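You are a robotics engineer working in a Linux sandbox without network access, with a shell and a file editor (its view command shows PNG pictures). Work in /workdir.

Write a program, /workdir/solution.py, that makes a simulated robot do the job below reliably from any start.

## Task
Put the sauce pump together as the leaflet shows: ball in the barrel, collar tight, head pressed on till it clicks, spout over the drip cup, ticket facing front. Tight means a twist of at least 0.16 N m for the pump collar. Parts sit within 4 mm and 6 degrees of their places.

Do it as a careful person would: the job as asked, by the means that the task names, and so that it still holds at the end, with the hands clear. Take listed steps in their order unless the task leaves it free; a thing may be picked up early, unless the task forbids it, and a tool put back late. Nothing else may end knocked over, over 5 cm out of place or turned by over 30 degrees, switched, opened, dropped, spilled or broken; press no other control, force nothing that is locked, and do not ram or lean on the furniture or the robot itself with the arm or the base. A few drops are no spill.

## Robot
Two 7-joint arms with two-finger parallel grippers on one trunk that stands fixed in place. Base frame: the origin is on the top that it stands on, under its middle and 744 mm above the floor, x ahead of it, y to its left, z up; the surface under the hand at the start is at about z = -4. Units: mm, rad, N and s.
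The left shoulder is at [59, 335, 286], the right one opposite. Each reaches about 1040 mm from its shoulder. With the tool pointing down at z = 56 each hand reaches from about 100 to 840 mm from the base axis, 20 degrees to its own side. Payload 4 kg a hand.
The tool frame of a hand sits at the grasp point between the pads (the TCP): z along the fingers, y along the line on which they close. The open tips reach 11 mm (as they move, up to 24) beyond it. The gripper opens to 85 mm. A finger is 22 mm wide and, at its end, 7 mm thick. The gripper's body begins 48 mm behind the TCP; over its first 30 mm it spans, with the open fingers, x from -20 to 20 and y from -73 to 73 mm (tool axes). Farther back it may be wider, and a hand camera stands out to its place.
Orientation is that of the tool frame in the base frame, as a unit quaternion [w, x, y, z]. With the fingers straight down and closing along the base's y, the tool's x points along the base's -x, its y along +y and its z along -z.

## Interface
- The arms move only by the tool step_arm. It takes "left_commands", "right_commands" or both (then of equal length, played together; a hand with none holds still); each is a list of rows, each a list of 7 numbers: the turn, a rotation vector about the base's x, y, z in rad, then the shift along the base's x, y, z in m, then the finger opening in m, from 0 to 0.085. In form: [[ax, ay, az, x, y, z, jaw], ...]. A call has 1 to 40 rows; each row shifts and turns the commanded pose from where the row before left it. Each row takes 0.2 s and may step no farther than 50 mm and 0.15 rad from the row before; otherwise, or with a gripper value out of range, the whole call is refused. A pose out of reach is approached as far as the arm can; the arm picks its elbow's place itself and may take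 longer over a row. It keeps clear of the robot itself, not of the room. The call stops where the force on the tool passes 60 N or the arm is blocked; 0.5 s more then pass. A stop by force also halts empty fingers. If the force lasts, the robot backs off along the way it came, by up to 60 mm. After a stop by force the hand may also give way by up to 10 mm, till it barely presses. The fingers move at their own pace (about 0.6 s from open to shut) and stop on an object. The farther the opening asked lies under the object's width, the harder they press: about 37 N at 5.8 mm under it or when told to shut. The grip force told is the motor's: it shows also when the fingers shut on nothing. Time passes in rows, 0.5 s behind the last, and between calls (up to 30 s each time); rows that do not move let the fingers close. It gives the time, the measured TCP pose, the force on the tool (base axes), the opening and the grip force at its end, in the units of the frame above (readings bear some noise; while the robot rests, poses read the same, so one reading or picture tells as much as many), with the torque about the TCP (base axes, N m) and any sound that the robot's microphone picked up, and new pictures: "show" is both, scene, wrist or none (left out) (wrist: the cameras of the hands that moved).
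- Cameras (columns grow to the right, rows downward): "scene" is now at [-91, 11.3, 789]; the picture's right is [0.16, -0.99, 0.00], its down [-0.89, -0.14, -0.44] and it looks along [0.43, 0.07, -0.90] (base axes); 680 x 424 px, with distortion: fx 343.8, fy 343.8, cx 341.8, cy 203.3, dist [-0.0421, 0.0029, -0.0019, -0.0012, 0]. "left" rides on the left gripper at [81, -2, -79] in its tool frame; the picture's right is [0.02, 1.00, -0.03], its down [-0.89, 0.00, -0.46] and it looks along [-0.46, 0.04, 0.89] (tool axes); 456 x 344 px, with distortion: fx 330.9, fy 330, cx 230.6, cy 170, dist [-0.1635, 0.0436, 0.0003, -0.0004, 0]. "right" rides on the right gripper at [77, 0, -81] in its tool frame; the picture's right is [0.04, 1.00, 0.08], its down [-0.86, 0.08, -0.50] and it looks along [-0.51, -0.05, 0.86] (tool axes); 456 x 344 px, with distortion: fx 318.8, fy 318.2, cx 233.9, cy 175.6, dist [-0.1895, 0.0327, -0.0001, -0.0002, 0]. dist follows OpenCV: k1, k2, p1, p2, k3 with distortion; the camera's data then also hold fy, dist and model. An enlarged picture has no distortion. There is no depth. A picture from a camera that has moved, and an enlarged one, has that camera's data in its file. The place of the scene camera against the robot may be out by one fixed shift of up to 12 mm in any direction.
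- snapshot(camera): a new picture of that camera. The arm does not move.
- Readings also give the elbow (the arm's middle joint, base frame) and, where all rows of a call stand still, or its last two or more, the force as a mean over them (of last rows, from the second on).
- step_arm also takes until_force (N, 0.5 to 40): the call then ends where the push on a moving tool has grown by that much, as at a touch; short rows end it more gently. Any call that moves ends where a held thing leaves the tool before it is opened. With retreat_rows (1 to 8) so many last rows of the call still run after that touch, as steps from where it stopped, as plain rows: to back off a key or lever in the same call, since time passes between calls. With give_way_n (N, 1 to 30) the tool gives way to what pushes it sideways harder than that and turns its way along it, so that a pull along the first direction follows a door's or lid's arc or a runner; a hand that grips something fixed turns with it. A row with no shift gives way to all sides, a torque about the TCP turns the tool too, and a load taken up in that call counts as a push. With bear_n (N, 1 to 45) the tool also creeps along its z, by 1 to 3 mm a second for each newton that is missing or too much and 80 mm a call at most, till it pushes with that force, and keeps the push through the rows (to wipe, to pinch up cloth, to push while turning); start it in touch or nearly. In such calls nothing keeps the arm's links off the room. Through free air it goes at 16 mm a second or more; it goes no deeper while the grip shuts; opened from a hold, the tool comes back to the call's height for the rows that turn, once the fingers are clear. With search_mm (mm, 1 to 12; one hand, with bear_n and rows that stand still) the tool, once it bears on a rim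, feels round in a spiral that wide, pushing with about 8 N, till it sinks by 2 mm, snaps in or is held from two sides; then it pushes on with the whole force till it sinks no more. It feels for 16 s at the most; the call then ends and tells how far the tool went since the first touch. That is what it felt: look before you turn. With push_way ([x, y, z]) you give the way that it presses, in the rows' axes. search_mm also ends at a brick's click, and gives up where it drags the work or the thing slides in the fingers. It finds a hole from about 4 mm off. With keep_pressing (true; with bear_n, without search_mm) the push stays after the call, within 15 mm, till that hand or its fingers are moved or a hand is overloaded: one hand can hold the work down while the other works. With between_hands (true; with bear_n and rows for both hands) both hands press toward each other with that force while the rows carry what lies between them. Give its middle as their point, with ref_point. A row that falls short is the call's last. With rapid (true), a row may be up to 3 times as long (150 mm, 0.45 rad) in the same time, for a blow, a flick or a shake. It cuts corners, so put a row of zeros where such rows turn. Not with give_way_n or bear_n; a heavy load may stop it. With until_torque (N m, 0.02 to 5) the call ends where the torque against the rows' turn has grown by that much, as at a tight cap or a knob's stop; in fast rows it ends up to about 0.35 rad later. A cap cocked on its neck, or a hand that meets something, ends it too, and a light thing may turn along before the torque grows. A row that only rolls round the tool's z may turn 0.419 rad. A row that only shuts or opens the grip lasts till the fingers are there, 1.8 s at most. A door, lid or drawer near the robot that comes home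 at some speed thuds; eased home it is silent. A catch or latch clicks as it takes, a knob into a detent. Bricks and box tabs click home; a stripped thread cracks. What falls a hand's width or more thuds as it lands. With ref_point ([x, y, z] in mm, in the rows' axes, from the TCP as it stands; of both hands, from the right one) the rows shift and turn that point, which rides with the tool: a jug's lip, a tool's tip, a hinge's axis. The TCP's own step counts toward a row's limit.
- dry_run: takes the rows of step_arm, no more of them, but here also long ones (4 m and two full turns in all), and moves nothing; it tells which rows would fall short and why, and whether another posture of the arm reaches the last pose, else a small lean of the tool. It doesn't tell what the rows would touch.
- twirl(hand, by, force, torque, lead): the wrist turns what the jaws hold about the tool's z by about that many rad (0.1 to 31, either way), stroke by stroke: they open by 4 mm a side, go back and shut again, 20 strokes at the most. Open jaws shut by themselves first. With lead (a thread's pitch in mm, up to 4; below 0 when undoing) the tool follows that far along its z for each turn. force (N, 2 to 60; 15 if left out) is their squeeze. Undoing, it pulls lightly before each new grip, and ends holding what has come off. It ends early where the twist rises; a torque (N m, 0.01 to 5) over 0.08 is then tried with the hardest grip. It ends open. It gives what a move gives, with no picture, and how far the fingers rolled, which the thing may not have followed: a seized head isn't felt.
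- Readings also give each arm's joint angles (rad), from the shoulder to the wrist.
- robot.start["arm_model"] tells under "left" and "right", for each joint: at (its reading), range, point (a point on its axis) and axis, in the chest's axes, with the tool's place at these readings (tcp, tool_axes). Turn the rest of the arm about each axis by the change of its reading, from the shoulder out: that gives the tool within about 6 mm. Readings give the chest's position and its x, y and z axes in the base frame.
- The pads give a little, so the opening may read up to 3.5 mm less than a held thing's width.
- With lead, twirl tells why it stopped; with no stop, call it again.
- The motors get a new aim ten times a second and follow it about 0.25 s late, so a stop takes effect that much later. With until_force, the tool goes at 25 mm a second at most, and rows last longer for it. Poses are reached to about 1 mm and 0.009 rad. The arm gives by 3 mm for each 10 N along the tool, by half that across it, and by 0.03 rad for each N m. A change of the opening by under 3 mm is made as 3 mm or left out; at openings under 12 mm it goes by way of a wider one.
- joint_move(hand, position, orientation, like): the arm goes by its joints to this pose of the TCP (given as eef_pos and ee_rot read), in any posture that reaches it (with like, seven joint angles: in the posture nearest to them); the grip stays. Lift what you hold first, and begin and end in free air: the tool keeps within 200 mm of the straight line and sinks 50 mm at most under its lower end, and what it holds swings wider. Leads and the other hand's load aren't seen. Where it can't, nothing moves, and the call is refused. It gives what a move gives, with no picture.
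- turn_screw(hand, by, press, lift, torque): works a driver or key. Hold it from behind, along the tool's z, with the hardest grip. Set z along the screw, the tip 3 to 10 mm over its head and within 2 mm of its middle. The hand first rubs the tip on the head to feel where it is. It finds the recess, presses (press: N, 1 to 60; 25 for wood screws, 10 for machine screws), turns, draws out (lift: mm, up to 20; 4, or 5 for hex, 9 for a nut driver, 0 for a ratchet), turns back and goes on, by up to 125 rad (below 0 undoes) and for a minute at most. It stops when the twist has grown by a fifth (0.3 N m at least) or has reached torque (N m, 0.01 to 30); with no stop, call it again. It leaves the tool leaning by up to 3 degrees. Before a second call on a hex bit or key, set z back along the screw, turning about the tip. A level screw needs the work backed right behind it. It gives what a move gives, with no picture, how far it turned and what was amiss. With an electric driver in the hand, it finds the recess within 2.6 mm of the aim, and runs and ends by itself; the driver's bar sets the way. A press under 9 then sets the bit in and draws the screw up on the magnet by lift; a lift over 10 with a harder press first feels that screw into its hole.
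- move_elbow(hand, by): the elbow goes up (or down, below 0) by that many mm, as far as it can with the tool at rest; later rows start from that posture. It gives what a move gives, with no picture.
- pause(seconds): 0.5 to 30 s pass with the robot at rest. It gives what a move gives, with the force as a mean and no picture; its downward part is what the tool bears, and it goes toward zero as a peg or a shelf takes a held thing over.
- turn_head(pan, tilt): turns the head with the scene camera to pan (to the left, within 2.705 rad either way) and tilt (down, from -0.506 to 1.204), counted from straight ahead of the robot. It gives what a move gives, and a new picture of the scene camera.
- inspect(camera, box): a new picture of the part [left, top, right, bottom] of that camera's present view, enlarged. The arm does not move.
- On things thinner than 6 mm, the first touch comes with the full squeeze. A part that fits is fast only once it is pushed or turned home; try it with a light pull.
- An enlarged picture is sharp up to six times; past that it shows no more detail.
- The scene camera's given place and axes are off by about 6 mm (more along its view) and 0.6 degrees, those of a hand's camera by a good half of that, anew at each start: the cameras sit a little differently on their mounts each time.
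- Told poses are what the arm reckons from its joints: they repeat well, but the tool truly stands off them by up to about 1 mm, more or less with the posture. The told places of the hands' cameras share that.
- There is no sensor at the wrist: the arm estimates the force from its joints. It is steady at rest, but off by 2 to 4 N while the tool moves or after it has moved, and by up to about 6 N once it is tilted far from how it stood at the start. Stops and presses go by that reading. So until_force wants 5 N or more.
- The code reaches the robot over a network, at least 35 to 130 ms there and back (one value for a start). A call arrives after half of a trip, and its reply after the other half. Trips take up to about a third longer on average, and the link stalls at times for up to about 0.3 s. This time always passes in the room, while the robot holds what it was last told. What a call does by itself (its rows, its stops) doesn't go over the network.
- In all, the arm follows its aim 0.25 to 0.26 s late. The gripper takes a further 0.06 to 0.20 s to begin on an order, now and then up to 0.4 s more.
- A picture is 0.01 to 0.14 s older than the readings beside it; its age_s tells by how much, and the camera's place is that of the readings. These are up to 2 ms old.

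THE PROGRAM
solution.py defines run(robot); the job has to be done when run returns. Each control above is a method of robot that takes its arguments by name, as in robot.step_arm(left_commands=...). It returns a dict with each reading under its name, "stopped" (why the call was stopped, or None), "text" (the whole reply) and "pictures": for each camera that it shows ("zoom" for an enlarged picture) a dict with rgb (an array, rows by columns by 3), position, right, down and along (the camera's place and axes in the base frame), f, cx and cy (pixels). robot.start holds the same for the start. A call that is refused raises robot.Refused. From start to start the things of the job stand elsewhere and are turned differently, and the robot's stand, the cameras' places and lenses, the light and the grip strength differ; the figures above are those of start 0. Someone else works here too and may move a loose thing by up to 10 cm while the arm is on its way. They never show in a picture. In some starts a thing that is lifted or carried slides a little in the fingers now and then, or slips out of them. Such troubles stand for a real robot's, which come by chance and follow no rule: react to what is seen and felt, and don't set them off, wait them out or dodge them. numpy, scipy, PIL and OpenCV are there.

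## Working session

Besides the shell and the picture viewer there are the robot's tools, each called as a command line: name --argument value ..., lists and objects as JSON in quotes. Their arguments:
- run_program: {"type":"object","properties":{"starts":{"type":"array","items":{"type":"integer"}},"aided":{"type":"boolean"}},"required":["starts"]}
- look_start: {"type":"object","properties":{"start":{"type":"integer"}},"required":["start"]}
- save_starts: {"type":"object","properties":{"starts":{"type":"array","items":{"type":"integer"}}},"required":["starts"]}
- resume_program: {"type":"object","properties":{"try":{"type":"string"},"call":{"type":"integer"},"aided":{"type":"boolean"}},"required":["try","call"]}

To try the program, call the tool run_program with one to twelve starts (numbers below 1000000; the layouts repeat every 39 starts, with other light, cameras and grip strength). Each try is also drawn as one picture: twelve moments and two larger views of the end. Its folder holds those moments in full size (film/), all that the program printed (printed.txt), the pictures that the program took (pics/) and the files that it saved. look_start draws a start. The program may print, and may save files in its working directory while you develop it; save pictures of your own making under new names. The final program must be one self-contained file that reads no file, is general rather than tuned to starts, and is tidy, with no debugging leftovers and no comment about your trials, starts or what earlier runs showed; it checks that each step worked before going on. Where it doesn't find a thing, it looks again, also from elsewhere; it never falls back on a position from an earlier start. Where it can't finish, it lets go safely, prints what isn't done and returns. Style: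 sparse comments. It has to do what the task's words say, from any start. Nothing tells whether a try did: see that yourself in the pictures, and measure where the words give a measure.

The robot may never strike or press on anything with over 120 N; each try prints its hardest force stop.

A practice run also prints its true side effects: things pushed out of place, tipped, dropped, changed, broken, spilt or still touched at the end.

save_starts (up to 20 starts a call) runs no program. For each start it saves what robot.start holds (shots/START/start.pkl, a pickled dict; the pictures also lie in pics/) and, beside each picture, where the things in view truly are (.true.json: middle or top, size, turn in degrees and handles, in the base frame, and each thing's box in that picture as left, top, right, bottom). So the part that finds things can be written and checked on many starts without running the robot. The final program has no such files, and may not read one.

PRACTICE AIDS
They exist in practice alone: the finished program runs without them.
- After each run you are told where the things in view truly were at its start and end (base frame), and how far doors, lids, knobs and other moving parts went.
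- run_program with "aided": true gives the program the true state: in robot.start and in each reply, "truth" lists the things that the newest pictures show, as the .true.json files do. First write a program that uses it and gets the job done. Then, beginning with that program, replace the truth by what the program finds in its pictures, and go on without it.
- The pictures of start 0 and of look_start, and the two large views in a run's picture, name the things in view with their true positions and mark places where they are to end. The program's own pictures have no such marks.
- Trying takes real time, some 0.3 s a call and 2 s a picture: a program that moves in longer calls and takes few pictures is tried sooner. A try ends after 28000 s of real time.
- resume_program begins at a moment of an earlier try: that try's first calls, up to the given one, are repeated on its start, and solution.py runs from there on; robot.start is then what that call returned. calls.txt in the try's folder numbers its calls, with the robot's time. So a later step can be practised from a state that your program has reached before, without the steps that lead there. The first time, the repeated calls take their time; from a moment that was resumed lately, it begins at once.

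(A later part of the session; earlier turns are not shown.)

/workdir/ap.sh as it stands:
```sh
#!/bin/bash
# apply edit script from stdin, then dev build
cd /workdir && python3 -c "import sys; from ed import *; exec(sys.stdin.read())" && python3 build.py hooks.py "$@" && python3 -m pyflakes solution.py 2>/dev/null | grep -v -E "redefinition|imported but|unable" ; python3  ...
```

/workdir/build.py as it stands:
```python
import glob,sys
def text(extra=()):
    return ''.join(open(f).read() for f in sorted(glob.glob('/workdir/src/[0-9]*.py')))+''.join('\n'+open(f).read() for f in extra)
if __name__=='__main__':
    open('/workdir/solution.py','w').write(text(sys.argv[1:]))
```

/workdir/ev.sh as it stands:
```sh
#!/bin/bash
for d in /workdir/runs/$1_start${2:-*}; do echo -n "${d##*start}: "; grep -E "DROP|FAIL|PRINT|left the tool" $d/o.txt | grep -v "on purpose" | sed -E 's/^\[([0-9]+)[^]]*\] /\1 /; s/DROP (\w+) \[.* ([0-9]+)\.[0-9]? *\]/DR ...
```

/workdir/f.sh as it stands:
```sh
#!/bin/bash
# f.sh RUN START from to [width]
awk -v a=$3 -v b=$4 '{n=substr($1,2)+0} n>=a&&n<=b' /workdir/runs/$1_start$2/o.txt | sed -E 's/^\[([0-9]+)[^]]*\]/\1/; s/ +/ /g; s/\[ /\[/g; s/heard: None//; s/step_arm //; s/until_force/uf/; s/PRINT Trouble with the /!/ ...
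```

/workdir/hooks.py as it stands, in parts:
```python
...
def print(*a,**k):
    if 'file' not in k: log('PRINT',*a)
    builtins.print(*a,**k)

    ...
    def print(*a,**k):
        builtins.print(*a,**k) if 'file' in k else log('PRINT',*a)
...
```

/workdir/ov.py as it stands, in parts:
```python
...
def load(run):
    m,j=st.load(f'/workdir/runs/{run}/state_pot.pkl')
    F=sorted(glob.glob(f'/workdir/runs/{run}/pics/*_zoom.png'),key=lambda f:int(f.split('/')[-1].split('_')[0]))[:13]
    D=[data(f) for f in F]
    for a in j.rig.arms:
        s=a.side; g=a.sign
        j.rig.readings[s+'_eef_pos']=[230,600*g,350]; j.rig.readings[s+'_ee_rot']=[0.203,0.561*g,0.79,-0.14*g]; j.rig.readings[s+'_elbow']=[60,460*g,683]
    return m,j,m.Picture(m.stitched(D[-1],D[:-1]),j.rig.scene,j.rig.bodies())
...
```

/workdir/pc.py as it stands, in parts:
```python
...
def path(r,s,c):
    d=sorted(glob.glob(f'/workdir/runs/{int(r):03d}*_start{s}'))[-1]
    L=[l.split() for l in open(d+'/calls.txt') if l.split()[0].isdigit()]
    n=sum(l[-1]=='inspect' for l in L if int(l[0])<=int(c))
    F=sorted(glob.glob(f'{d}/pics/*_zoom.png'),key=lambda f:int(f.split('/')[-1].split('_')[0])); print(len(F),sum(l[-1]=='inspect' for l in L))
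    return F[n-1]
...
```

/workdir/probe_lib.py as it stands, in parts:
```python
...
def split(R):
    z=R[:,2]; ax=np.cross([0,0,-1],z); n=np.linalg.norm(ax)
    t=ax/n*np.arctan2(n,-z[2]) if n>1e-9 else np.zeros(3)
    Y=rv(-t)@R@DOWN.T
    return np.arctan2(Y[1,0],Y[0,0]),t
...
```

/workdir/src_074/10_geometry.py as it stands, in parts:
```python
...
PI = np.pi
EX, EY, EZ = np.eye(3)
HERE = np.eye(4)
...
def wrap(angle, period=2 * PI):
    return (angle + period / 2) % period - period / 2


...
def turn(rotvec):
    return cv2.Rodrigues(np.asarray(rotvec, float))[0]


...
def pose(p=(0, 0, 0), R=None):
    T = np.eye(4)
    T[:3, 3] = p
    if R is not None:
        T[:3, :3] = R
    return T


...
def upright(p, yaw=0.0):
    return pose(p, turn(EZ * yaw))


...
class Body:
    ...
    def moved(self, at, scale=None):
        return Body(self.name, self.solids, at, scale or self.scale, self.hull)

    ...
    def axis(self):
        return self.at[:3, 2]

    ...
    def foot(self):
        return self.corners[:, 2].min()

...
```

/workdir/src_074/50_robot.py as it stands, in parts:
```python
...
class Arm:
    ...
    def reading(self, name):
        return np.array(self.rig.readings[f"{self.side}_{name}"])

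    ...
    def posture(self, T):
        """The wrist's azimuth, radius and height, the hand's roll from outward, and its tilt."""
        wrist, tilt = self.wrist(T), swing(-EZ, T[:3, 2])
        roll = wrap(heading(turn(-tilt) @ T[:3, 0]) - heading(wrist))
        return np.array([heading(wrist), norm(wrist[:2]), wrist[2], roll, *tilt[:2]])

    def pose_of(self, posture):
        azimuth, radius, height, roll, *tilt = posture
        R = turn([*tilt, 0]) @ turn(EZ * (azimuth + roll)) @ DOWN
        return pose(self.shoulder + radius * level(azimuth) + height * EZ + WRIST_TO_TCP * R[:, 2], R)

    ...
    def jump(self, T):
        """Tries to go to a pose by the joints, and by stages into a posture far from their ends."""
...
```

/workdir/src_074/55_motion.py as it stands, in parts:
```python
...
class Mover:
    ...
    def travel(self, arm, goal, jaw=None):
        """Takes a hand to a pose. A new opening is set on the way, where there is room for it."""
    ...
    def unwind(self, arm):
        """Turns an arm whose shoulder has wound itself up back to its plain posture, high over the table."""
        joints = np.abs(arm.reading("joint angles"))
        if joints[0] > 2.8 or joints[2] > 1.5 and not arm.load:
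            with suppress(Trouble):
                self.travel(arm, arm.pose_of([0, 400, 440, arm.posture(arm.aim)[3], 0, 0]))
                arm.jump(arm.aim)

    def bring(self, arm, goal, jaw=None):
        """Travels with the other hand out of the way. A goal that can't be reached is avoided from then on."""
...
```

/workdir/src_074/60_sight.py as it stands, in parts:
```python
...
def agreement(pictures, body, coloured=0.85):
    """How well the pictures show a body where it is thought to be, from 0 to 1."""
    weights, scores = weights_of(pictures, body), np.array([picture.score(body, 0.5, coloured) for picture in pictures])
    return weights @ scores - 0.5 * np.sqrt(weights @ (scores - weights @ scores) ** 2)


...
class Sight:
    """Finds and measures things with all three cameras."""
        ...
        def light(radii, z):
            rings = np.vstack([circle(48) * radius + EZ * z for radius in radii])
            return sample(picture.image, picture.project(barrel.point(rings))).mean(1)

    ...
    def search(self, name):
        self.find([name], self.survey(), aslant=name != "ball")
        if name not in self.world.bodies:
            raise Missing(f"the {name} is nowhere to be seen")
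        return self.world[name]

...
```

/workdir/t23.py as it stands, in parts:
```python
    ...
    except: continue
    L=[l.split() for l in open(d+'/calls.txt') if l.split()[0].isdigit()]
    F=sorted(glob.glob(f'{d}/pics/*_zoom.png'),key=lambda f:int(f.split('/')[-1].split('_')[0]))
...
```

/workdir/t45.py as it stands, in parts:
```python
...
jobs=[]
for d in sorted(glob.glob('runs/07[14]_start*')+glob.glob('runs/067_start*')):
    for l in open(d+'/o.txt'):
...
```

```bash
cd /workdir && python3 - <<'EOF'
import cv2,numpy as np
d='runs/074_start200/'
a=cv2.imread(d+'pics/553_zoom.png'); b=cv2.imread(d+'pics/554_zoom.png'); c=cv2.imread(d+'m/65.jpg')
print(a.shape,b.shape,c.shape)
r=[cv2.resize(x,(int(x.shape[1]*300/x.shape[0]),300)) for x in (a,b)]
top=np.hstack(r); c=cv2.resize(c,(top.shape[1],int(c.shape[0]*top.shape[1]/c.shape[1])))
cv2.imwrite('v/a.png',np.vstack([top,c]))
EOF
ls runs/074_start200/pics | wc -l; cat src/40_world.py | sed -n 1,110p
```

```text
(423, 680, 3) (347, 456, 3) (344, 1360, 3)
840
# ---------------------------------------------------------------- what stands on the table

CELL, CENTRE = 2.0, (350, 0, 0)
GRID = np.stack(np.meshgrid(np.arange(-160, 1000, CELL), np.arange(-800, 900, CELL), [0.0], indexing="ij"), -1)[:, :, 0]


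def cells(points):
    index = np.round((points[..., :2] - GRID[0, 0, :2]) / CELL).astype(int)
    return tuple(np.clip(index, 0, np.array(GRID.shape[:2]) - 1).T)


def peaks(chart, spacing, least):
    """Grid points at the highest values of a chart, best first and some way apart."""
    skip = max(int(spacing / CELL / 5), 1)
    values, points = chart[::skip, ::skip].ravel(), GRID[::skip, ::skip].reshape(-1, 3)
    order = np.argsort(-values)[:np.sum(values > least)]
    points = points[order]
    while len(points):
        yield points[0]
        points = points[np.abs(points - points[0]).max(1) > spacing]


def distinct(finds, spacing):
    """Of some (score, body) pairs, those that have no better one near by, best first."""
    finds = sorted(finds, key=first, reverse=True)
    return [(score, body) for rank, (score, body) in enumerate(finds)
            if all(norm(body.middle - better.middle) > spacing for _, better in finds[:rank])]


def rolls(body):
    return body.name == "ball" or not LOOKS[body.name].symmetry and abs(body.axis[2]) < 0.7


class World:
    def __init__(self):
        self.table, self.scale, self.bodies = -5.0, 1.0, {}
        self.margin = self.bare = None

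    def __getitem__(self, name):
        return self.bodies[name]

    def put(self, body):
        self.bodies[body.name] = body

    def join(self, name, other, at):
        """Makes one body part of another that stands upright, so that both are measured as one."""
        body = self[name]
        self.put(body.moved(upright(body.origin, body.yaw)).joined(self.bodies.pop(other), at))

    def without(self, *names):
        return [body for body in self.bodies.values() if body.name not in names]

    def chart(self, picture, paint, height, weight=1):
        pixels = picture.project(GRID + EZ * (self.table + height))
        return sample(picture.paint(paint) * weight, pixels) * picture.inside(pixels)

    def map_table(self, picture):
        """Charts where the table is bare, and how far each place lies inside its edge."""
        mask = (self.chart(picture, "table", 0) > 0.5).astype(np.uint8)
        self.bare = cv2.medianBlur(mask, 5)
        mask = cv2.morphologyEx(mask, cv2.MORPH_OPEN, np.ones((21, 21)))
        cv2.fillConvexPoly(mask, cv2.convexHull(cv2.findNonZero(mask)), 1)
        self.margin = CELL * (cv2.distanceTransform(mask, cv2.DIST_L2, 3) - cv2.distanceTransform(1 - mask, cv2.DIST_L2, 3))

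    def silhouette(self, picture, votes, name, shape, yaws, give):
        """The upright box that covers the most votes in the picture, and the share that vote for it."""
        sums, corners = np.cumsum(cv2.blur(votes, (5, 5)), 1), Body(name, shape(1)).corners
        heat = cv2.blur(cv2.blur(votes[::4, ::4], (40, 40)), (20, 20))
        seed = picture.on_level(4.0 * np.array(cv2.minMaxLoc(heat)[3]), self.table + 100) - 100 * EZ
        run = np.linspace(0.01, 0.99, 50)[:, None, None]

        def placed(values):
            sizes = 1 + np.sin(values[3:]) * (0.1, give)
            return upright(seed + 60 * np.r_[values[:2], 0], values[2] / 2), *sizes

        def covered(values):
            at, scale, stretch = placed(values)
            pixels = picture.project(apply(at, corners * scale * (1, 1, stretch)))
            hull = cv2.convexHull(pixels.astype(np.float32))[:, 0]
            sides = np.roll(hull, -1, 0) - hull
            return sample(sums, hull + run * sides).mean(0) @ sides[:, 1], cv2.contourArea(hull)

        def climb(start):
            options = dict(initial_simplex=start + 0.6 * np.eye(6, 5), xatol=0.02, fatol=50)
            return minimize(lambda values: -covered(values)[0], start, method="Nelder-Mead", options=options)

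        starts = np.array(list(itertools.product(steps(3, 0.5), steps(4, 0.5), 2 * yaws, [0], [0])))
        starts = sorted(starts, key=lambda start: -covered(start)[0])[:5]
        best = climb(min(map(climb, starts), key=lambda result: result.fun).x).x
        at, scale, stretch = placed(best)
        return Body(name, shape(stretch), at, scale), np.divide(*covered(best))

    def find_obstacles(self, picture):
        """Finds the cartons and the leaflet."""
        paper, brown, table = (picture.paint(paint) for paint in ("paper", "brown", "table"))
        shown, over_table = np.pad(np.ones_like(paper)[4:-4, 4:-4], 4), np.zeros_like(paper)
        for body in picture.robot + [self["stand"]]:
            picture.blank(shown, body, 4)
        rim = picture.project(GRID[np.abs(self.margin - 4) < 2] + EZ * self.table)
        cv2.fillConvexPoly(over_table, cv2.convexHull(rim.astype(np.int32)), 1)
        votes = shown * (paper * over_table - table - brown)
        votes[int(picture.project(self["stand"].point((-120, 0, 0)))[1]):] = 0
        self.put(self.silhouette(picture, votes, "leaflet", leaflet_shape, self["stand"].yaw + steps(0.5, 0.15), 0)[0])
        self.put(Body("leaflet foot", LEAFLET_FOOT, self["leaflet"].at, self["leaflet"].scale))
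        picture.blank(shown, self["leaflet"])
        votes = brown - shown * (paper + table)
        for number in range(3):
            carton, share = self.silhouette(picture, votes, f"carton {number}", carton_shape, np.arange(6) * PI / 6, 0.18)
            picture.blank(votes, carton, 8)
            if share > 0.2:
```

View /workdir/v/a.png

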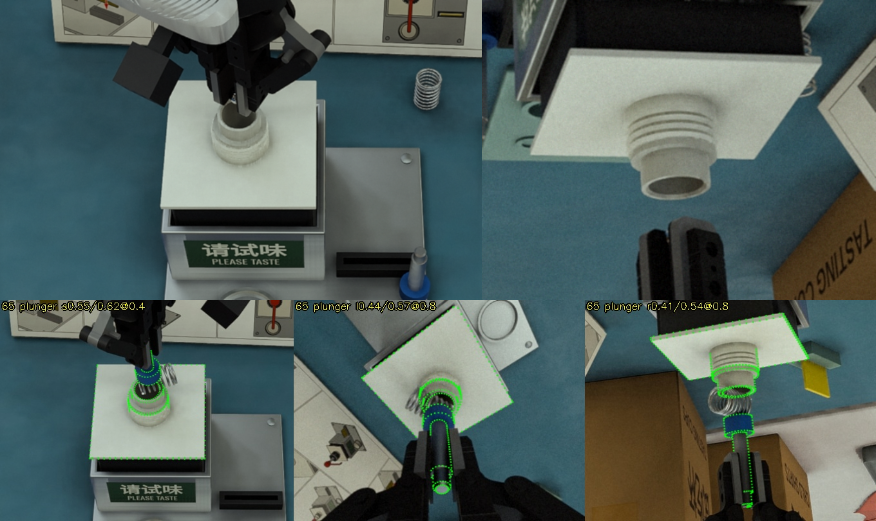

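```bash
cd /workdir && cat runs/074_start200/pics/554_zoom.json | head -c 700; echo; grep -n "contents" t*.py *.py | head; cat t3[0-9].py | grep -n "ball" | head
```

```text
{"position": [204.9, 706.9, 388.2], "right": [0.9777, 0.2017, 0.0584], "down": [0.0592, -0.5318, 0.8448], "along": [0.2015, -0.8225, -0.5319], "f": 1902.0, "cx": 182.1, "cy": -178.2, "age_s": 0.121}
t18.py:10:        f=p.rules['white']; v=dict(zip(f.__code__.co_freevars,[c.cell_contents for c in f.__closure__]))
solution.py:1696:    def contents(self, barrel):
solution.py:2340:            if name in self.sight.contents(self.seated("barrel")):
t18.py:10:        f=p.rules['white']; v=dict(zip(f.__code__.co_freevars,[c.cell_contents for c in f.__closure__]))
```

```bash
cd /workdir && cat > t46.py <<'EOF'
import glob,re,os,cv2,numpy as np,pickle,json
out=[]
for d in sorted(glob.glob('runs/07[14]_start*')+glob.glob('runs/06[27]_start*')):
    calls=[int(l.split()[0]) for l in open(d+'/calls.txt') if l.split()[-1]=='inspect']
    pics=sorted(glob.glob(d+'/pics/*_zoom.png'),key=lambda f:int(os.path.basename(f).split('_')[0]))
    if len(pics)<10: print(d,'no pics'); continue
    for l in open(d+'/o.txt'):
        m=re.match(r'\[(\d+) .*miss (ball|spring) 0.0 0.0 0.0',l)
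        if m and int(m[1]) in calls and calls.index(int(m[1]))<len(pics): out.append((d,int(m[1]),m[2],pics[calls.index(int(m[1]))]))
pickle.dump(out,open('cont.pkl','wb')); print(len(out))
ims=[]
for d,n,k,f in [o for o in out if o[2]=='spring'][-20:]:
    im=cv2.imread(f); h,w=im.shape[:2]; im=cv2.resize(im[:,w//2-h//2:w//2+h//2],(170,170),interpolation=cv2.INTER_AREA)
    cv2.putText(im,d[-3:]+k,(2,12),0,0.45,(0,0,255),1); ims.append(im)
ims+=[0*ims[0]]*(-len(ims)%5)
cv2.imwrite('v/a.png',np.vstack([np.hstack(ims[i:i+5]) for i in range(0,len(ims),5)]))
EOF
python3 t46.py
```

```text
58
```

View /workdir/v/a.png

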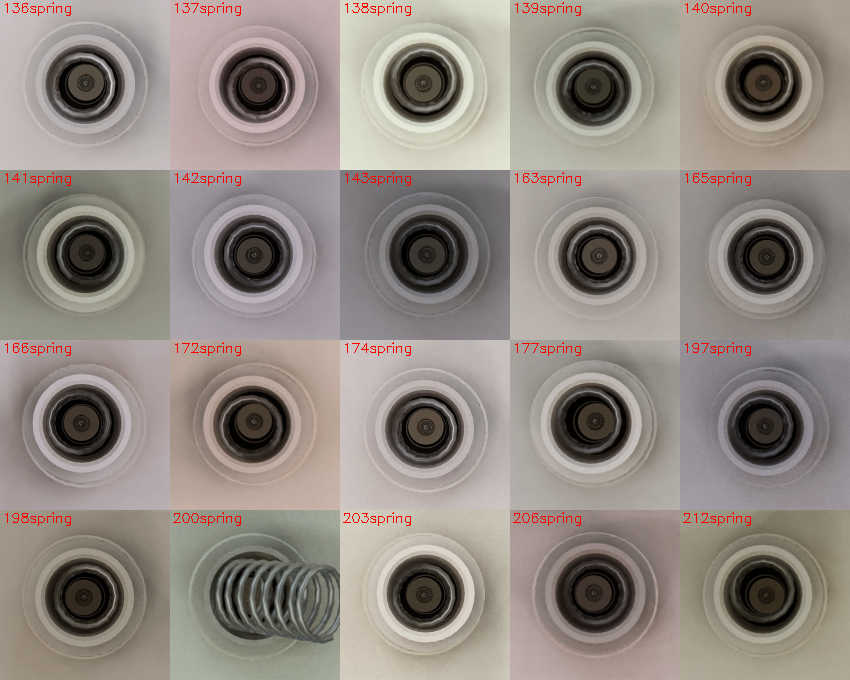

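```bash
cd /workdir && python3 - <<'EOF'
import pickle,cv2,numpy as np,json
r=[]
for d,n,k,f in pickle.load(open('cont.pkl','rb')):
    im=cv2.imread(f).mean(2); h,w=im.shape; j=json.load(open(f[:-3]+'json')); s=j['f']/(290-46)
    a=np.arange(48)*2*np.pi/48
    v=np.concatenate([im[np.round(h/2+s*R*np.sin(a)).astype(int),np.round(w/2+s*R*np.cos(a)).astype(int)] for R in (16,18)])
    r.append((round(v.min()/np.median(v),2),round(np.percentile(v,3)/np.median(v),2),round(np.median(v[:48])/np.median(v),2),d[-3:]+k))
print(sorted(r)[:8],max(x[2] for x in r),min(x[2] for x in r))
EOF
```

```text
[(np.float64(0.48), np.float64(0.55), np.float64(0.97), '200spring'), (np.float64(0.64), np.float64(0.71), np.float64(1.11), '203ball'), (np.float64(0.64), np.float64(0.78), np.float64(1.0), '143spring'), (np.float64(0.64), np.float64(0.78), np.float64(1.02), '165ball'), (np.float64(0.66), np.float64(0.7), np.float64(1.03), '119ball'), (np.float64(0.67), np.float64(0.71), np.float64(0.92), '212ball'), (np.float64(0.67), np.float64(0.72), np.float64(1.08), '141spring'), (np.float64(0.68), np.float64(0.73), np.float64(0.94), '119spring')] 1.13 0.92
```

```bash
cd /workdir && python3 - <<'EOF'
import pickle,cv2,numpy as np,json
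for RR in [(14.3,),(17,),(22,),(21,23)]:
  r=[]
  for d,n,k,f in pickle.load(open('cont.pkl','rb')):
    im=cv2.imread(f).mean(2); h,w=im.shape; j=json.load(open(f[:-3]+'json')); s=j['f']/(290-46)
    a=np.arange(48)*2*np.pi/48
    v=np.concatenate([im[np.round(h/2+s*R*np.sin(a)).astype(int),np.round(w/2+s*R*np.cos(a)).astype(int)] for R in RR])
    r.append((float(round(np.abs(np.diff(v,2)).mean()/np.median(v),3)),float(round(v.min()/np.median(v),2)),d[-3:]+k))
  print(RR,sorted(r)[::-1][:4],sorted(x[1] for x in r)[:4])
EOF
```

```text
(14.3,) [(0.154, 0.43, '200spring'), (0.085, 0.82, '119ball'), (0.059, 0.81, '174spring'), (0.052, 0.9, '123ball')] [0.43, 0.62, 0.67, 0.68]
(17,) [(0.102, 0.67, '200spring'), (0.067, 0.87, '168ball'), (0.061, 0.86, '174spring'), (0.059, 0.78, '206spring')] [0.64, 0.67, 0.69, 0.7]
(22,) [(0.097, 0.46, '200spring'), (0.045, 0.81, '168ball'), (0.043, 0.68, '119ball'), (0.038, 0.87, '197spring')] [0.46, 0.68, 0.71, 0.73]
(21, 23) [(0.087, 0.56, '200spring'), (0.05, 0.79, '168ball'), (0.045, 0.78, '197spring'), (0.045, 0.7, '203ball')] [0.56, 0.65, 0.66, 0.69]
```

```bash
cd /workdir && python3 - <<'EOF'
import pickle,cv2,numpy as np,json
for R in (17,22):
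 for s_ in (1,2):
  r=[]
  for d,n,k,f in pickle.load(open('cont.pkl','rb')):
    im=cv2.imread(f).mean(2); h,w=im.shape; j=json.load(open(f[:-3]+'json')); s=j['f']/(290-46)
    a=np.arange(48)*2*np.pi/48
    v=im[np.round(h/2+s*R*np.sin(a)).astype(int),np.round(w/2+s*R*np.cos(a)).astype(int)]
    r.append((float(round((v/np.minimum(np.roll(v,s_),np.roll(v,-s_))).min(),2)),d[-3:]+k))
  print(R,s_,sorted(r)[:5])
EOF
sed -n 110,203p src/40_world.py
```

```text
17 1 [(0.84, '200spring'), (0.86, '174spring'), (0.91, '118ball'), (0.92, '119ball'), (0.93, '141ball')]
17 2 [(0.73, '200spring'), (0.83, '121spring'), (0.88, '206spring'), (0.89, '168ball'), (0.89, '203ball')]
22 1 [(0.51, '200spring'), (0.94, '168ball'), (0.94, '200ball'), (0.95, '122ball'), (0.95, '143ball')]
22 2 [(0.5, '200spring'), (0.91, '119ball'), (0.93, '118ball'), (0.93, '141ball'), (0.93, '168ball')]
            if share > 0.2:
                self.put(carton.moved(carton.at, 1.06 * carton.scale))

    def gap_under(self, body):
        """How far a body's foot is above what lies under its middle."""
        drop = ray_lengths(self.without(body.name), body.middle, -EZ[None])[0]
        return body.foot - max(body.middle[2] - drop, self.table)

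    def free_spots(self, radius):
        """Bare places on the table, first those that are roomy and near to both arms."""
        bare = self.bare.copy()
        for body in self.without():
            bare[cells(body.cloud)] = 0
        room = CELL * cv2.distanceTransform(bare, cv2.DIST_L2, 3)
        awkward = norm(GRID - CENTRE) + 2 * np.maximum(220 - GRID[..., 0], 0)
        merit = (room > radius) * (2000 + 3 * np.minimum(room, radius + 50) - awkward)
        return [spot + EZ * self.table for spot in itertools.islice(peaks(merit, 70, 0), 10)]

    def room_gauge(self, body, fixtures):
        """A function that tells how much room a body has after a level shift."""
        points = np.vstack([other.cloud for other in self.without(body.name) + fixtures])
        points = points[points[:, 2] > body.foot + 2]
        return lambda shift: min(body.clearance(points - shift, 30 + body.reach), self.margin[cells(body.middle + shift)] - 40)

    def ways_out(self, body, fixtures):
        """Level shifts that take a body away from the things round it, sideways if it rolls. Best first."""
        room, choices = self.room_gauge(body, fixtures), []
        for way in circle(2 if rolls(body) and body.name != "ball" else 24) @ turn(EZ * (heading(body.axis) + PI / 2)).T:
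            shifts = np.arange(0, 150, 10)[:, None] * way
            rooms = np.array([room(shift) for shift in shifts])
            squeeze = np.maximum(min(rooms[0] - 2, 0) - np.minimum.accumulate(rooms), 0)
            merits = rooms - 20 * squeeze - 0.1 * norm(shifts) - 0.2 * norm(body.middle + shifts - CENTRE)
            choices.append(max(zip(merits[2:] - merits[0], shifts[2:]), key=first))
        return [shift for gain, shift in sorted(choices, key=first, reverse=True)[:8] if gain > 0]

    def ways_over(self, pot, fixtures):
        """The level ways in which a fallen pot has room to be tipped toward standing. Best first."""
        room = self.room_gauge(pot, fixtures)
        ways = unit((-pot.axis[None] if pot.axis[2] > -0.7 else circle(4) @ pot.at[:3, :3].T) * (1, 1, 0))
        return sorted((way for way in ways if min(room(100 * way), room(130 * way)) > 0), key=lambda way: -room(220 * way))

    def overlaps(self, body, others):
        points = body.skin(max(body.reach / 6, 4))
        points += unit(body.middle - points) * min(0.25 * body.reach, 12)
        points = points[points[:, 2] > self.table + 7]
        return any(np.sum(other.distance(points) < 0) > 0.1 * len(points) for other in others
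                   if norm(other.middle - body.middle) < other.reach + body.reach)

    def spots(self, picture, name, height):
        """Points at a height over the table where the picture shows a thing's paint, best first."""
        looks, unexplained = LOOKS[name], np.ones(picture.size[::-1], np.float32)
        for body in picture.screens:
            if body.name != "board" and (body.name != "stand" or looks.radius > 10):
                picture.blank(unexplained, body)
        chart = self.chart(picture, looks.paint, height, 0.5 + unexplained / 2) * (self.margin > 0)
        chart = cv2.GaussianBlur(chart, (0, 0), 0.6 * looks.radius / CELL)
        if name == "stand":
            chart = ramp(chart, 0.6, 0.9) * cv2.blur(self.chart(picture, "table", 0), (181, 181))
        spots = np.array(list(itertools.islice(peaks(chart, looks.span, 0.2), 600))).reshape(-1, 3)
        spots = spots + EZ * (self.table + height)
        return spots[in_sight(spots, picture.eye, picture.screens, 25)]

    def matches(self, picture, name, lying):
        """Likely poses of a thing that lies in a given way on the table or the lid, as (score, body), best first."""
        looks, body = LOOKS[name], Body(name, SHAPES[name], pose(R=turn(lying)), self.scale)
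        picture.screens = picture.robot + self.without(name)
        anchor = body.point(looks.anchor)
        symmetry = looks.symmetry if abs(body.axis[2]) > 0.99 else 1
        arc = 2 * PI * norm((body.corners - anchor)[:, :2]).max() / (2.2 * looks.step)
        yaws = np.linspace(0, 2 * PI / symmetry, int(arc / symmetry), endpoint=False) if symmetry else np.zeros(1)
        if name == "stand":
            yaws = yaws[np.abs(wrap(yaws)) < 1.4]
        height, lid, guesses = anchor[2] - body.corners[:, 2].min(), self.bodies.get("lid"), []
        spots = list(self.spots(picture, name, height + 2)[:max(150 // len(yaws), 6)])
        if lid and lid.origin[2] > self.table + 50:
            high = self.spots(picture, name, height + lid.origin[2] + 9 - self.table)
            spots += list(high[norm((high - lid.origin)[:, :2]) < lid.reach][:6])
        for spot in spots:
            tries = [body.moved(upright(spot, yaw) @ shifted(body.at, -anchor)) for yaw in yaws]
            found = [(*picture.best_shift(b, looks.span, looks.step, True), b) for b in tries]
            shift, score, best = max(found, key=lambda entry: entry[1])
            way = picture.on_level(picture.project(spot) + shift, spot[2]) - spot
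            guesses.append((score, best.moved(shifted(best.at, way))))
        results = []
        for _, body in sorted(guesses, key=first, reverse=True)[:8]:
            estimate = Estimate(body, (20, 20, 2), (0, 0, 0.2), 0.02 if name == "stand" else 0.005)
            body, = fit([picture], [estimate], 2 * looks.step, 1.3 * looks.step, looks.step / 4)
            picture.offset = np.zeros(3)
            if not self.overlaps(body, picture.others(body)):
                score = picture.score(body, looks.step / 2, True) * min(1, picture.share_seen(body) / 0.7) ** 0.5
                results.append((score, body))
        return distinct(results, 8)
```

```bash
cd /workdir && ./ev.sh 074 198; ./f.sh 074 198 715 800 170 | head -40; for n in 725 735 744; do grep -A25 "^$n " runs/074_start198/texts.txt | grep -m2 "joint angles"; done; ls runs/074_start198/state_* runs/074_start197/state_* | tr '\n' ' '; ./ev.sh 074 197
```

```text
198: 126 DROP pot z233|194 no clear way for right hand.|214 DROP lid z191|288 DROP barrel z197|547 DROP head z129|658 DROP cup z278|753 left hand fell short.|766  SLIP|766 it slipped out of fingers.|807 no clear way for left hand.|3x 831 left hand fell short.|851 FAIL ticket|
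719 m82 cup 0.68 s0.76/0.81@1.0 l0.68/0.72@1.0 r0.67/0.71@1.0 at [355.4 -282.1 13.1] tilt 5.7 err [0.4 -0.1 1.1]
719 miss cup 480.6 -5.9 5.7
719 plan cup 39.3r right cost 15.5 grip 5.7 tilt 42 roll -1.1
729 m83 cup 0.77 s0.82/0.86@0.8 l0.39/0.58@0.3 r0.81/0.87@1.0 at [354.5 -282.2 12.8] tilt 0.5 err [-0.5 -0.2 0.8]
731 right {'uf': 8.0} pos [354.1, -288.9, 33.8] F [-0.8, -1.5, -1.0] open 64.4 stop: 
738 m84 cup 0.60 l0.50/0.67@0.6 r0.61/0.67@1.0 at [199. 172.8 34.8] tilt 0.5 err [-1. 0.8 1.8]
738 slide [-0.5 0. -1.3] [0.1 -0.5 -0.2]
740 right {'uf': 6.0} pos [192.0, 173.1, 40.1] F [-0.4, -1.4, -0.8] open 50.4 TOUCH 
744 m85 cup 0.68 l0.60/0.74@0.8 r0.78/0.78@0.9 at [199.2 173.2 18.3] tilt 0.4 err [0.2 1.2 0.3]
744 miss cup 1.4 0.0 0.4
744 STEP ticket
744 miss ticket 463.1 -5.7 154.4
744 plan ticket 0.0r left cost 2.9 grip 1.3 tilt 12 roll 1.2
749 DRY left hand would fall short: row 1, 2, 3, 4 (row 1: joint 6, 7 at its end (1 is at the shoulder); short by 21.0 mm and 0.052 rad; another posture of the arm reache
750 DRY left hand would fall short: row 1, 2, 3, 4, 5 (row 1: joint 6, 7 at its end (1 is at the shoulder); short by 25.0 mm and 0.0 rad; another posture of the arm reach
751 DRY left hand would fall short: row 1, 2, 3, 4, 5, 6 (row 1: joint 6, 7 at its end (1 is at the shoulder); short by 25.0 mm and 0.0 rad; another posture of the arm re
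752 DRY left hand would fall short: row 1, 2, 4, 5, 6, 7 (row 1: joint 6, 7 at its end (1 is at the shoulder); short by 25.0 mm and 0.0 rad; another posture of the arm re
753 !ticket: the left hand fell short.
753 miss ticket 463.1 -5.7 154.4
753 plan ticket 0.2r left cost 10.4 grip 1.3 tilt 12 roll -2.0
758 m86 ticket 0.81 s0.65/0.65@0.5 l0.88/0.91@0.8 at [335.2 523.9 29.6] tilt 0.3 err [0.2 -0.1 2.6]
758 plan ticket 0.2r left cost 9.8 grip 1.3 tilt 12 roll -2.0
762 m87 ticket 0.86 s0.73/0.74@0.5 l0.94/0.95@0.8 at [335.3 524.4 28.5] tilt 0.4 err [0.3 0.4 1.5]
764 left {'uf': 8.0} pos [333.9, 526.8, 59.5] F [-2.1, 2.0, -0.3] open 18.0 stop: 
766 left {} pos [333.4, 527.6, 96.3] F [-0.6, 1.1, -0.5] open 0.0 stop: stopped in row 5 (left hand): the held thing left the tool; the comman 
766 !ticket: it slipped out of the fingers.
769 m88 ticket 0.06 s0.00/0.42@0.7 r0.00/0.41@0.8 at [232.1 70.4 29.4] tilt 7.3 err [-99.9 -462.6 2.4]
788 m89 ticket 0.81 s0.72/0.73@0.6 l0.85/0.90@0.9 at [333.4 533. 27.8] tilt 0.4 err [1.4 0. 0.8]
788 miss ticket 470.1 -1.8 154.4
788 plan ticket 0.2r left cost 10.4 grip 1.3 tilt 12 roll -2.0
793 m90 ticket 0.84 s0.71/0.71@0.5 l0.89/0.92@0.8 at [331.9 533.1 28.5] tilt 0.2 err [-0.1 0.1 1.5]
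795 left {'uf': 8.0} pos [330.9, 536.4, 59.9] F [-0.8, 1.8, 0.6] open 17.6 stop: 
798 DRY left hand would fall short: row 11, 12, 13, 14, 15, 16 (row 11: joint 6, 7 at its end (1 is at the shoulder); short by 58.0 mm and 0.244 rad; another posture of t
799 DRY left hand would fall short: row 11, 12, 13, 14, 15, 16, 17, 18 (row 11: joint 6, 7 at its end (1 is at the shoulder); short by 9.0 mm and 0.035 rad; another postu
800 DRY left hand would fall short: row 12, 13, 14, 15, 16, 17, 18, 19, 20 (row 12: joint 6, 7 at its end (1 is at the shoulder); short by 26.0 mm and 0.122 rad; another 
left_joint angles: [-0.431, 0.583, 1.375, 1.48, 2.606, -2.039, -3.06]
right_joint angles: [-0.597, 0.424, 0.942, 1.461, -0.401, 1.929, -0.119]
left_joint angles: [-0.431, 0.583, 1.375, 1.48, 2.606, -2.039, -3.06]
right_joint angles: [1.531, 0.442, 0.129, 1.539, 0.546, 0.991, 0.812]
left_joint angles: [-0.431, 0.583, 1.375, 1.48, 2.606, -2.039, -3.06]
right_joint angles: [1.684, 0.428, -0.042, 1.281, 0.639, 1.487, 1.45]
runs/074_start197/state_1004.pkl runs/074_start197/state_1042.pkl runs/074_start197/state_1119.pkl runs/074_start197/state_1121.pkl runs/074_start197/state_1139.pkl runs/074_start197/state_1207.pkl runs/074_start197/state_1231.pkl runs/074_start197/state_150.pkl runs/074_start197/state_178.pkl runs/074_start197/state_181.pkl runs/074_start197/state_207.pkl runs/074_start197/state_236.pkl runs/074_start197/state_239.pkl runs/074_start197/state_260.pkl runs/074_start197/state_309.pkl runs/074_start197/state_332.pkl runs/074_start197/state_362.pkl runs/074_start197/state_393.pkl runs/074_start197/state_396.pkl runs/074_start197/state_426.pkl runs/074_start197/state_431.pkl runs/074_start197/state_449.pkl runs/074_start197/state_669.pkl runs/074_start197/state_697.pkl runs/074_start197/state_702.pkl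 runs/074_start197/state_723.pkl runs/074_start197/state_817.pkl runs/074_start197/state_869.pkl runs/074_start197/state_872.pkl runs/074_start197/state_898.pkl runs/074_start197/state_911.pkl runs/074_start197/state_914.pkl runs/074_start197/state_958.pkl runs/074_start197/state_984.pkl runs/074_start197/state_990.pkl runs/074_start197/state_ball.pkl runs/074_start197/state_barrel.pkl runs/074_start197/state_collar.pkl runs/074_start197/state_cup.pkl runs/074_start197/state_head.pkl runs/074_start197/state_lid.pkl runs/074_start197/state_plunger.pkl runs/074_start197/state_pot.pkl runs/074_start197/state_spring.pkl runs/074_start197/state_ticket.pkl runs/074_start198/state_105.pkl runs/074_start198/state_127.pkl runs/074_start198/state_178.pkl runs/074_start198/state_181.pkl runs/074_start198/state_194.pkl runs/074_start198/state_215.pkl runs/074_start198/state_265.pkl runs/074_start198/state_268.pkl runs/074_start198/state_289.pkl runs/074_start198/state_350.pkl runs/074_start198/state_353.pkl runs/074_start198/state_387.pkl runs/074_start198/state_392.pkl runs/074_start198/state_415.pkl runs/074_start198/state_420.pkl runs/074_start198/state_467.pkl runs/074_start198/state_470.pkl runs/074_start198/state_497.pkl runs/074_start198/state_509.pkl runs/074_start198/state_521.pkl runs/074_start198/state_524.pkl runs/074_start198/state_548.pkl runs/074_start198/state_613.pkl runs/074_start198/state_635.pkl runs/074_start198/state_641.pkl runs/074_start198/state_659.pkl runs/074_start198/state_719.pkl runs/074_start198/state_742.pkl runs/074_start198/state_744.pkl runs/074_start198/state_753.pkl runs/074_start198/state_767.pkl runs/074_start198/state_817.pkl runs/074_start198/state_832.pkl runs/074_start198/state_838.pkl runs/074_start198/state_ball.pkl runs/074_start198/state_barrel.pkl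 runs/074_start198/state_collar.pkl runs/074_start198/state_cup.pkl runs/074_start198/state_head.pkl runs/074_start198/state_lid.pkl runs/074_start198/state_plunger.pkl runs/074_start198/state_pot.pkl runs/074_start198/state_spring.pkl runs/074_start198/state_ticket.pkl 197: 206 DROP lid z173|259 DROP barrel z205|2x 309 fingers did not get hold of barrel.|448 DROP spring z130|722 DROP plunger z228|1003 DROP cup z90|1042 fingers did not get hold of cup.|1138 DROP ticket z238|
```

```bash
cd /workdir && python3 - <<'EOF'
import re,glob
for d in sorted(glob.glob('runs/0[6-7]*_start*')):
    try: t=open(d+'/texts.txt').read()
    except: continue
    last={}
    for blk in re.split(r'\n(?=\d+ (?:step_arm|inspect|dry_run|joint_move|twirl|turn_head|pause))',t):
        for s,j in re.findall(r'(left|right)_joint angles: (\[.*\])',blk):
            j=eval(j); f=j[5]<0
            if f!=last.get(s,False): print(d[5:],blk.split()[:2],s,j,re.search(s+r'_eef_pos: (.*)',blk)[1])
            last[s]=f
EOF
./f.sh 074 198 126 214 130 | grep -v "^[0-9]* m[0-9]" | head -30
```

```text
063_start129 ['396', 'step_arm'] right [-0.396, 0.904, -0.88, 2.293, -0.515, -0.009, 1.855] [371.0, -72.0, 63.9]
063_start129 ['402', 'step_arm'] right [1.302, 1.009, -0.091, 1.005, 0.771, 1.745, 0.812] [368.3, 110.2, 186.4]
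063_start129 ['763', 'step_arm'] right [1.649, 0.789, 1.044, 2.353, 0.937, -0.3, -2.646] [415.4, -61.4, 85.3]
063_start129 ['774', 'step_arm'] right [1.26, 0.232, 0.429, 2.197, 0.805, 0.372, -2.304] [416.6, -60.9, 203.6]
063_start129 ['818', 'step_arm'] right [0.314, 0.698, -0.305, 2.292, 0.185, -0.161, 0.438] [381.3, -57.9, 22.1]
063_start129 ['819', 'step_arm'] right [0.222, 0.557, -0.428, 2.264, 0.182, 0.028, 0.41] [378.6, -56.9, 73.8]
063_start130 ['1212', 'step_arm'] left [-1.401, 1.381, -0.955, 2.194, 0.459, -0.007, 1.318] [483.3, 369.6, 19.8]
063_start130 ['1214', 'step_arm'] left [-1.733, 1.299, -1.147, 2.201, 0.44, 0.337, 1.346] [420.1, 434.3, 83.1]
067_start136 ['494', 'step_arm'] right [0.347, 0.695, -0.733, 2.323, -1.227, -0.162, 2.004] [238.9, 25.8, 57.8]
067_start136 ['496', 'step_arm'] right [0.611, 0.449, -0.295, 2.339, -1.182, 0.185, 1.929] [240.1, 10.5, 93.3]
071_start168 ['294', 'step_arm'] right [1.616, 0.983, 0.517, 1.871, 0.229, -0.611, -0.609] [289.3, 330.0, 67.0]
071_start168 ['302', 'step_arm'] right [-1.637, 0.454, -0.799, 1.984, -0.74, 1.077, -1.033] [422.3, -463.9, 289.7]
071_start168 ['542', 'step_arm'] left [-0.01, 1.138, -1.059, 2.332, -0.468, -0.356, 1.742] [248.2, -79.0, 64.7]
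071_start168 ['551', 'step_arm'] left [0.958, 0.759, -0.271, 1.487, 0.705, 1.709, 0.482] [373.4, 80.6, 211.6]
074_start198 ['348', 'step_arm'] right [1.447, 0.476, 0.295, 2.241, -0.087, -0.326, -0.14] [286.2, 158.8, 156.5]
074_start198 ['362', 'step_arm'] right [1.045, 0.485, 0.304, 2.278, -0.251, 0.627, 0.192] [226.7, -143.7, 66.7]
074_start198 ['721', 'step_arm'] left [0.344, 0.332, -0.515, 1.716, 2.206, -0.602, -1.693] [357.6, -192.8, 377.2]
126 left {} pos [415.1, 268.5, 233.0] F [-0.6, 0.9, 1.6] open 16.9 stop: heard: thud
126 DROP pot [415.1 268.5 233. ]
126 !pot: dropped on purpose.
150 miss pot 224.9 -5.3 41.6
159 plan pot 0.0r left cost 2.0 grip 0.4 tilt 0 roll 0.6
167 left {'uf': 8.0} pos [432.0, 353.6, 103.6] F [-1.2, 2.3, 1.1] open 16.9 stop: 
174 slide [-0.4 -1.2 -0.6] [0.9 -0.1 0.4]
176 left {'uf': 6.0} pos [340.6, 165.1, 109.1] F [-2.9, 1.3, 2.1] open 2.9 TOUCH 
181 miss pot 0.8 -0.2 0.5
181 STEP lid
181 miss lid 232.3 -98.4 10.5
190 plan lid 0.2r right cost 4.3 grip 1.3 tilt 12 roll -0.0
194 !lid: there is no clear way for the right hand.
194 miss lid 232.3 -98.4 10.5
202 plan lid 0.5r left cost 5.3 grip 3.4 tilt 24 roll 0.1
210 left {'uf': 8.0} pos [223.2, 390.6, 38.2] F [-3.7, 0.5, 1.4] open 53.3 stop: 
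214 left {} pos [241.2, 363.7, 191.7] F [-2.4, -0.3, -0.5] open 52.6 stop: heard: thud
214 DROP lid [241.2 363.7 191.7]
214 !lid: dropped on purpose.
```

```bash
cd /workdir && diff -rq src src_074; ./ap.sh <<'EOF'
sub('60','''def read_print(pictures, ticket):
    """Turns the ticket's frame so that its print faces along minus x, with the blank margin at the foot."""
    flip, backward, inverted = pose(EZ * ticket.height, turn(EX * PI)), 0.0, 0.0
    ticket = ticket.moved(ticket.at @ flip) if ticket.axis[2] < -0.5 else ticket
''','''def upended(body):
    return body.moved(body.at @ pose(EZ * body.height, turn(EX * PI)))


def read_print(pictures, ticket):
    """Turns the ticket's frame so that its print faces along minus x, with the blank margin at the foot."""
    ticket, backward, inverted = upended(ticket) if ticket.axis[2] < -0.5 else ticket, 0.0, 0.0
''')
sub('60','''    return ticket.moved(ticket.at @ (flip if inverted > 0.15 else HERE) @ upright(0, PI * (backward > 0)))
''','''    ticket = upended(ticket) if inverted > 0.15 else ticket
    return ticket.moved(ticket.at @ upright(0, PI * (backward > 0)))
''')
sub('60','''        if body.name == "ticket":
            body = read_print(pictures, body)
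        elif body.name == "pot":''','''        if body.name == "collar" and agreement(pictures, upended(body)) > agreement(pictures, body) + 0.03:
            body = upended(body)
        if body.name == "ticket":
            body = read_print(pictures, body)
        elif body.name == "pot":''')
sub('60','''        """Which parts lie in the barrel. Seen from above, they show light against its dark floor."""''',
'''        """Which parts lie in the barrel. They show light against its dark floor; wires across its rim show dark."""''')
sub('60','''        dark, zones = 0.15''','''        rim = light([22], 116)
        if np.any(rim < 0.7 * np.minimum(np.roll(rim, 1), np.roll(rim, -1))):
            return []
        dark, zones = 0.15''')
sub('80','''height * EZ)), Sight.SURE):''','''height * EZ)), least):''')
sub('80','''        elif name in self.homes:
''','''        elif name in self.homes:
            least = Sight.CLEAR if name == "cup" else Sight.SURE
''')
sub('50','''    @property
    def hand(self):''','''    @property
    def is_flipped(self):
        """Whether the wrist has passed through its straight posture to the far side."""
        joints = self.reading("joint angles")
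        return abs(joints[4]) > PI / 2 and joints[5] < 0

    @property
    def hand(self):''')
sub('50','''        posture[3] = roll + wrap(posture[3] - roll)
''','''        if not self.is_flipped:
            posture[3] = roll + wrap(posture[3] - roll)
''')
cut('55','    def unwind(self, arm):','    def bring(','''    def unwind(self, arm):
        """Turns an arm with a wound-up shoulder or a flipped wrist back to its plain posture, high over the table."""
        joints, roll = np.abs(arm.reading("joint angles")), arm.posture(arm.aim)[3]
        if arm.is_flipped or joints[0] > 2.8 or joints[2] > 1.5 and not arm.load:
            with suppress(Trouble):
                self.travel(arm, arm.pose_of([0, 450, 300, roll, 0, -0.9] if arm.is_flipped else [0, 400, 440, roll, 0, 0]))
                arm.jump(arm.aim)

''')
EOF
python3 lint.py; grep -h -B1 "miss cup [0-3]\.[0-9] " runs/07[14]_start*/o.txt runs/067*/o.txt | grep -o "cup 0\.[0-9]* [slr]" | sort | uniq -c | tr '\n' ' '; ./f.sh 074 197 1003 1045 140 | head
```

```text
ARITY 2015 set()
ARITY 2460 ', '.join((part for part in PARTS if part not in job.done))
UNDEF top self
unused []
stored only set()
self attrs unknown {'parent', 'part', 'ROOM', 'catch', 'SURE', 'ALOFT', 'CLEAR', 'WAYS', 'place', 'LIKELY'}
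lines 2461 longest 127
      1 cup 0.29 s       1 cup 0.41 l       1 cup 0.46 l       2 cup 0.48 l       1 cup 0.50 l       1 cup 0.51 l       1 cup 0.51 s       1 cup 0.56 l       1 cup 0.58 l       1 cup 0.60 s       1 cup 0.62 l       1 cup 0.63 l       2 cup 0.64 s       1 cup 0.66 s       2 cup 0.68 l       1 cup 0.69 l       3 cup 0.69 s       3 cup 0.70 s       3 cup 0.71 l       2 cup 0.72 l       2 cup 0.72 s       1 cup 0.73 s       1 cup 0.74 s       1 cup 0.76 l       1 cup 0.76 s       1 cup 0.77 l       1 cup 0.78 l 1003 DROP cup [167.6 -244.8 90. ]
1003 !cup: dropped on purpose.
1006 m117 cup 0.48 s0.52/0.53@0.9 r0.23/0.26@0.2 at [217.5 -16.9 9.3] tilt 2.3 err [23.5 249.1 5.3]
1006 miss cup 4.5 -0.1 2.3
1006 plan cup 56.3r right cost 29.6 grip 9.9 tilt 34 roll 0.8
1016 m118 cup 0.01 l0.08/0.09@0.9 r-0.00/-0.00@1.0 at [216.1 -14.4 10. ] tilt 1.6 err [22.1 251.6 6. ]
1023 m119 cup 0.29 s0.43/0.46@1.0 l0.05/0.06@0.8 r0.53/0.59@0.9 at [223.4 -16.1 10.3] tilt 1.5 err [29.4 249.9 6.3]
1023 plan cup 52.0r right cost 34.0 grip 14.8 tilt 47 roll 0.7
1030 m120 cup 0.13 s0.16/0.18@0.3 l0.07/0.07@0.8 r0.19/0.20@0.9 at [224. -21. 10.] tilt 2.7 err [30. 245. 6.]
1037 m121 cup 0.29 s0.40/0.43@0.9 l0.04/0.04@0.8 r0.60/0.66@0.9 at [223.7 -16.3 9.7] tilt 4.3 err [29.7 249.7 5.7]
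```

```bash
cd /workdir && cp drop.json drop.stress && cp drop.off drop.json && cat drop.json && ls runs/074_start200/state_54* && echo "074_start198/state_744.pkl:ticket 074_start200/state_549.pkl:spring 074_start212/state_684.pkl:collar 074_start197/state_1004.pkl:cup" > resume.txt
```

```text
{"none":1}
runs/074_start200/state_549.pkl
```

resume_program --try "074_start198" --call 744 --aided true

```text
start 198: the program ran to its end; ended at 1004 s after 85 calls; force stops 0; side effects: none; picture: runs/075_start198/film.png
truly, at the start (base frame, mm): square sauce pot middle [406.0, 344.0, 49.0], turned 117.0 degrees; sauce pot lid middle [218.0, 387.0, 14.0], turned -13.0 degrees; pump barrel middle [325.0, -117.0, 68.0], turned -163.0 degrees; pump spring middle [93.0, 121.0, 16.0], turned -62.0 degrees; pump plunger middle [239.0, -13.0, 32.0], turned 165.0 degrees; drip cup middle [145.0, -30.0, 12.0], turned 118.0 degrees; oyster sauce ticket middle [335.0, 524.0, 27.0], turned 113.0 degrees; pump collar middle [92.0, -126.0, 15.0], turned -119.0 degrees; pump head middle [82.0, -233.0, 13.0], turned -77.0 degrees; leaflet middle [502.0, 40.0, 123.0], turned -91.0 degrees; draining board middle [278.0, -121.0, 21.0], turned -100.0 degrees; tasting cups carton middle [569.0, 585.0, 107.0], turned -128.0 degrees; tasting cups carton middle [538.0, -338.0, 107.0], turned -102.0 degrees; ticket rest middle [335.0, 524.0, 7.0], turned -67.0 degrees
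truly, at the end (base frame, mm): square sauce pot middle [291.0, 168.0, 55.0], turned -5.0 degrees; sauce pot lid middle [291.0, 168.0, 112.0], turned 175.0 degrees; pump plunger middle [291.0, 168.0, 156.0], turned 158.0 degrees; drip cup middle [199.0, 172.0, 18.0], turned 145.0 degrees; oyster sauce ticket middle [239.0, 71.0, 29.0], turned -93.0 degrees; pump collar middle [291.0, 168.0, 130.0], turned 95.0 degrees; pump head middle [251.0, 171.0, 192.0], turned -93.0 degrees; ticket rest middle [335.0, 524.0, 7.0], turned -67.0 degrees; tasting cups carton middle [569.0, 585.0, 107.0], turned -128.0 degrees
```

```bash
cd /workdir && ./f.sh 075 198 744 900 150 | grep -v "^[0-9]* m[0-9]" | head -20
```

```text
744 STEP ticket
744 miss ticket 463.1 -5.7 154.4
744 plan ticket 0.0r left cost 2.9 grip 1.3 tilt 12 roll 1.2
749 DRY left hand would fall short: row 1, 2 (row 1: joint 6, 7 at its end (1 is at the shoulder); short by 25.0 mm and 0.0 rad; another posture of th
750 DRY left hand would fall short: row 1, 2 (row 1: joint 6, 7 at its end (1 is at the shoulder); short by 25.0 mm and 0.0 rad; another posture of th
751 DRY left hand would fall short: row 1, 2, 3, 4, 5, 6, 7 (row 1: joint 6, 7 at its end (1 is at the shoulder); short by 25.0 mm and 0.0 rad; anothe
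752 DRY left hand would fall short: row 1, 2, 3, 4, 5, 6, 7, 8 (row 1: joint 6, 7 at its end (1 is at the shoulder); short by 25.0 mm and 0.0 rad; ano
754 DRY left hand would fall short: row 1, 2, 3, 4 (row 1: joint 6, 7 at its end (1 is at the shoulder); short by 30.0 mm and 0.07 rad; another postur
755 DRY left hand would fall short: row 1, 2, 3, 4, 5 (row 1: joint 6, 7 at its end (1 is at the shoulder); short by 29.0 mm and 0.0 rad; another post
756 DRY left hand would fall short: row 1, 2, 3, 4, 5, 6 (row 1: joint 6, 7 at its end (1 is at the shoulder); short by 29.0 mm and 0.0 rad; another p
757 DRY left hand would fall short: row 1, 2, 4, 5, 6, 7 (row 1: joint 6, 7 at its end (1 is at the shoulder); short by 29.0 mm and 0.0 rad; another p
758 !ticket: the left hand fell short.
758 miss ticket 463.1 -5.7 154.4
758 plan ticket 0.2r left cost 10.4 grip 1.3 tilt 12 roll -2.0
759 DRY left hand would fall short: row 1, 2 (row 1: joint 6, 7 at its end (1 is at the shoulder); short by 29.0 mm and 0.0 rad; another posture of th
760 DRY left hand would fall short: row 1, 2 (row 1: joint 6, 7 at its end (1 is at the shoulder); short by 29.0 mm and 0.0 rad; another posture of th
761 DRY left hand would fall short: row 1, 2, 3, 4, 5, 6 (row 1: joint 6, 7 at its end (1 is at the shoulder); short by 29.0 mm and 0.0 rad; another p
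762 DRY left hand would fall short: row 1, 2, 3, 4, 5, 6, 7, 8 (row 1: joint 6, 7 at its end (1 is at the shoulder); short by 29.0 mm and 0.0 rad; ano
768 plan ticket 0.2r left cost 9.8 grip 1.3 tilt 12 roll -2.0
770 JOINT left [0.475, 0.412, 0.703, 1.524, 2.407, -0.466, -0.574]
```

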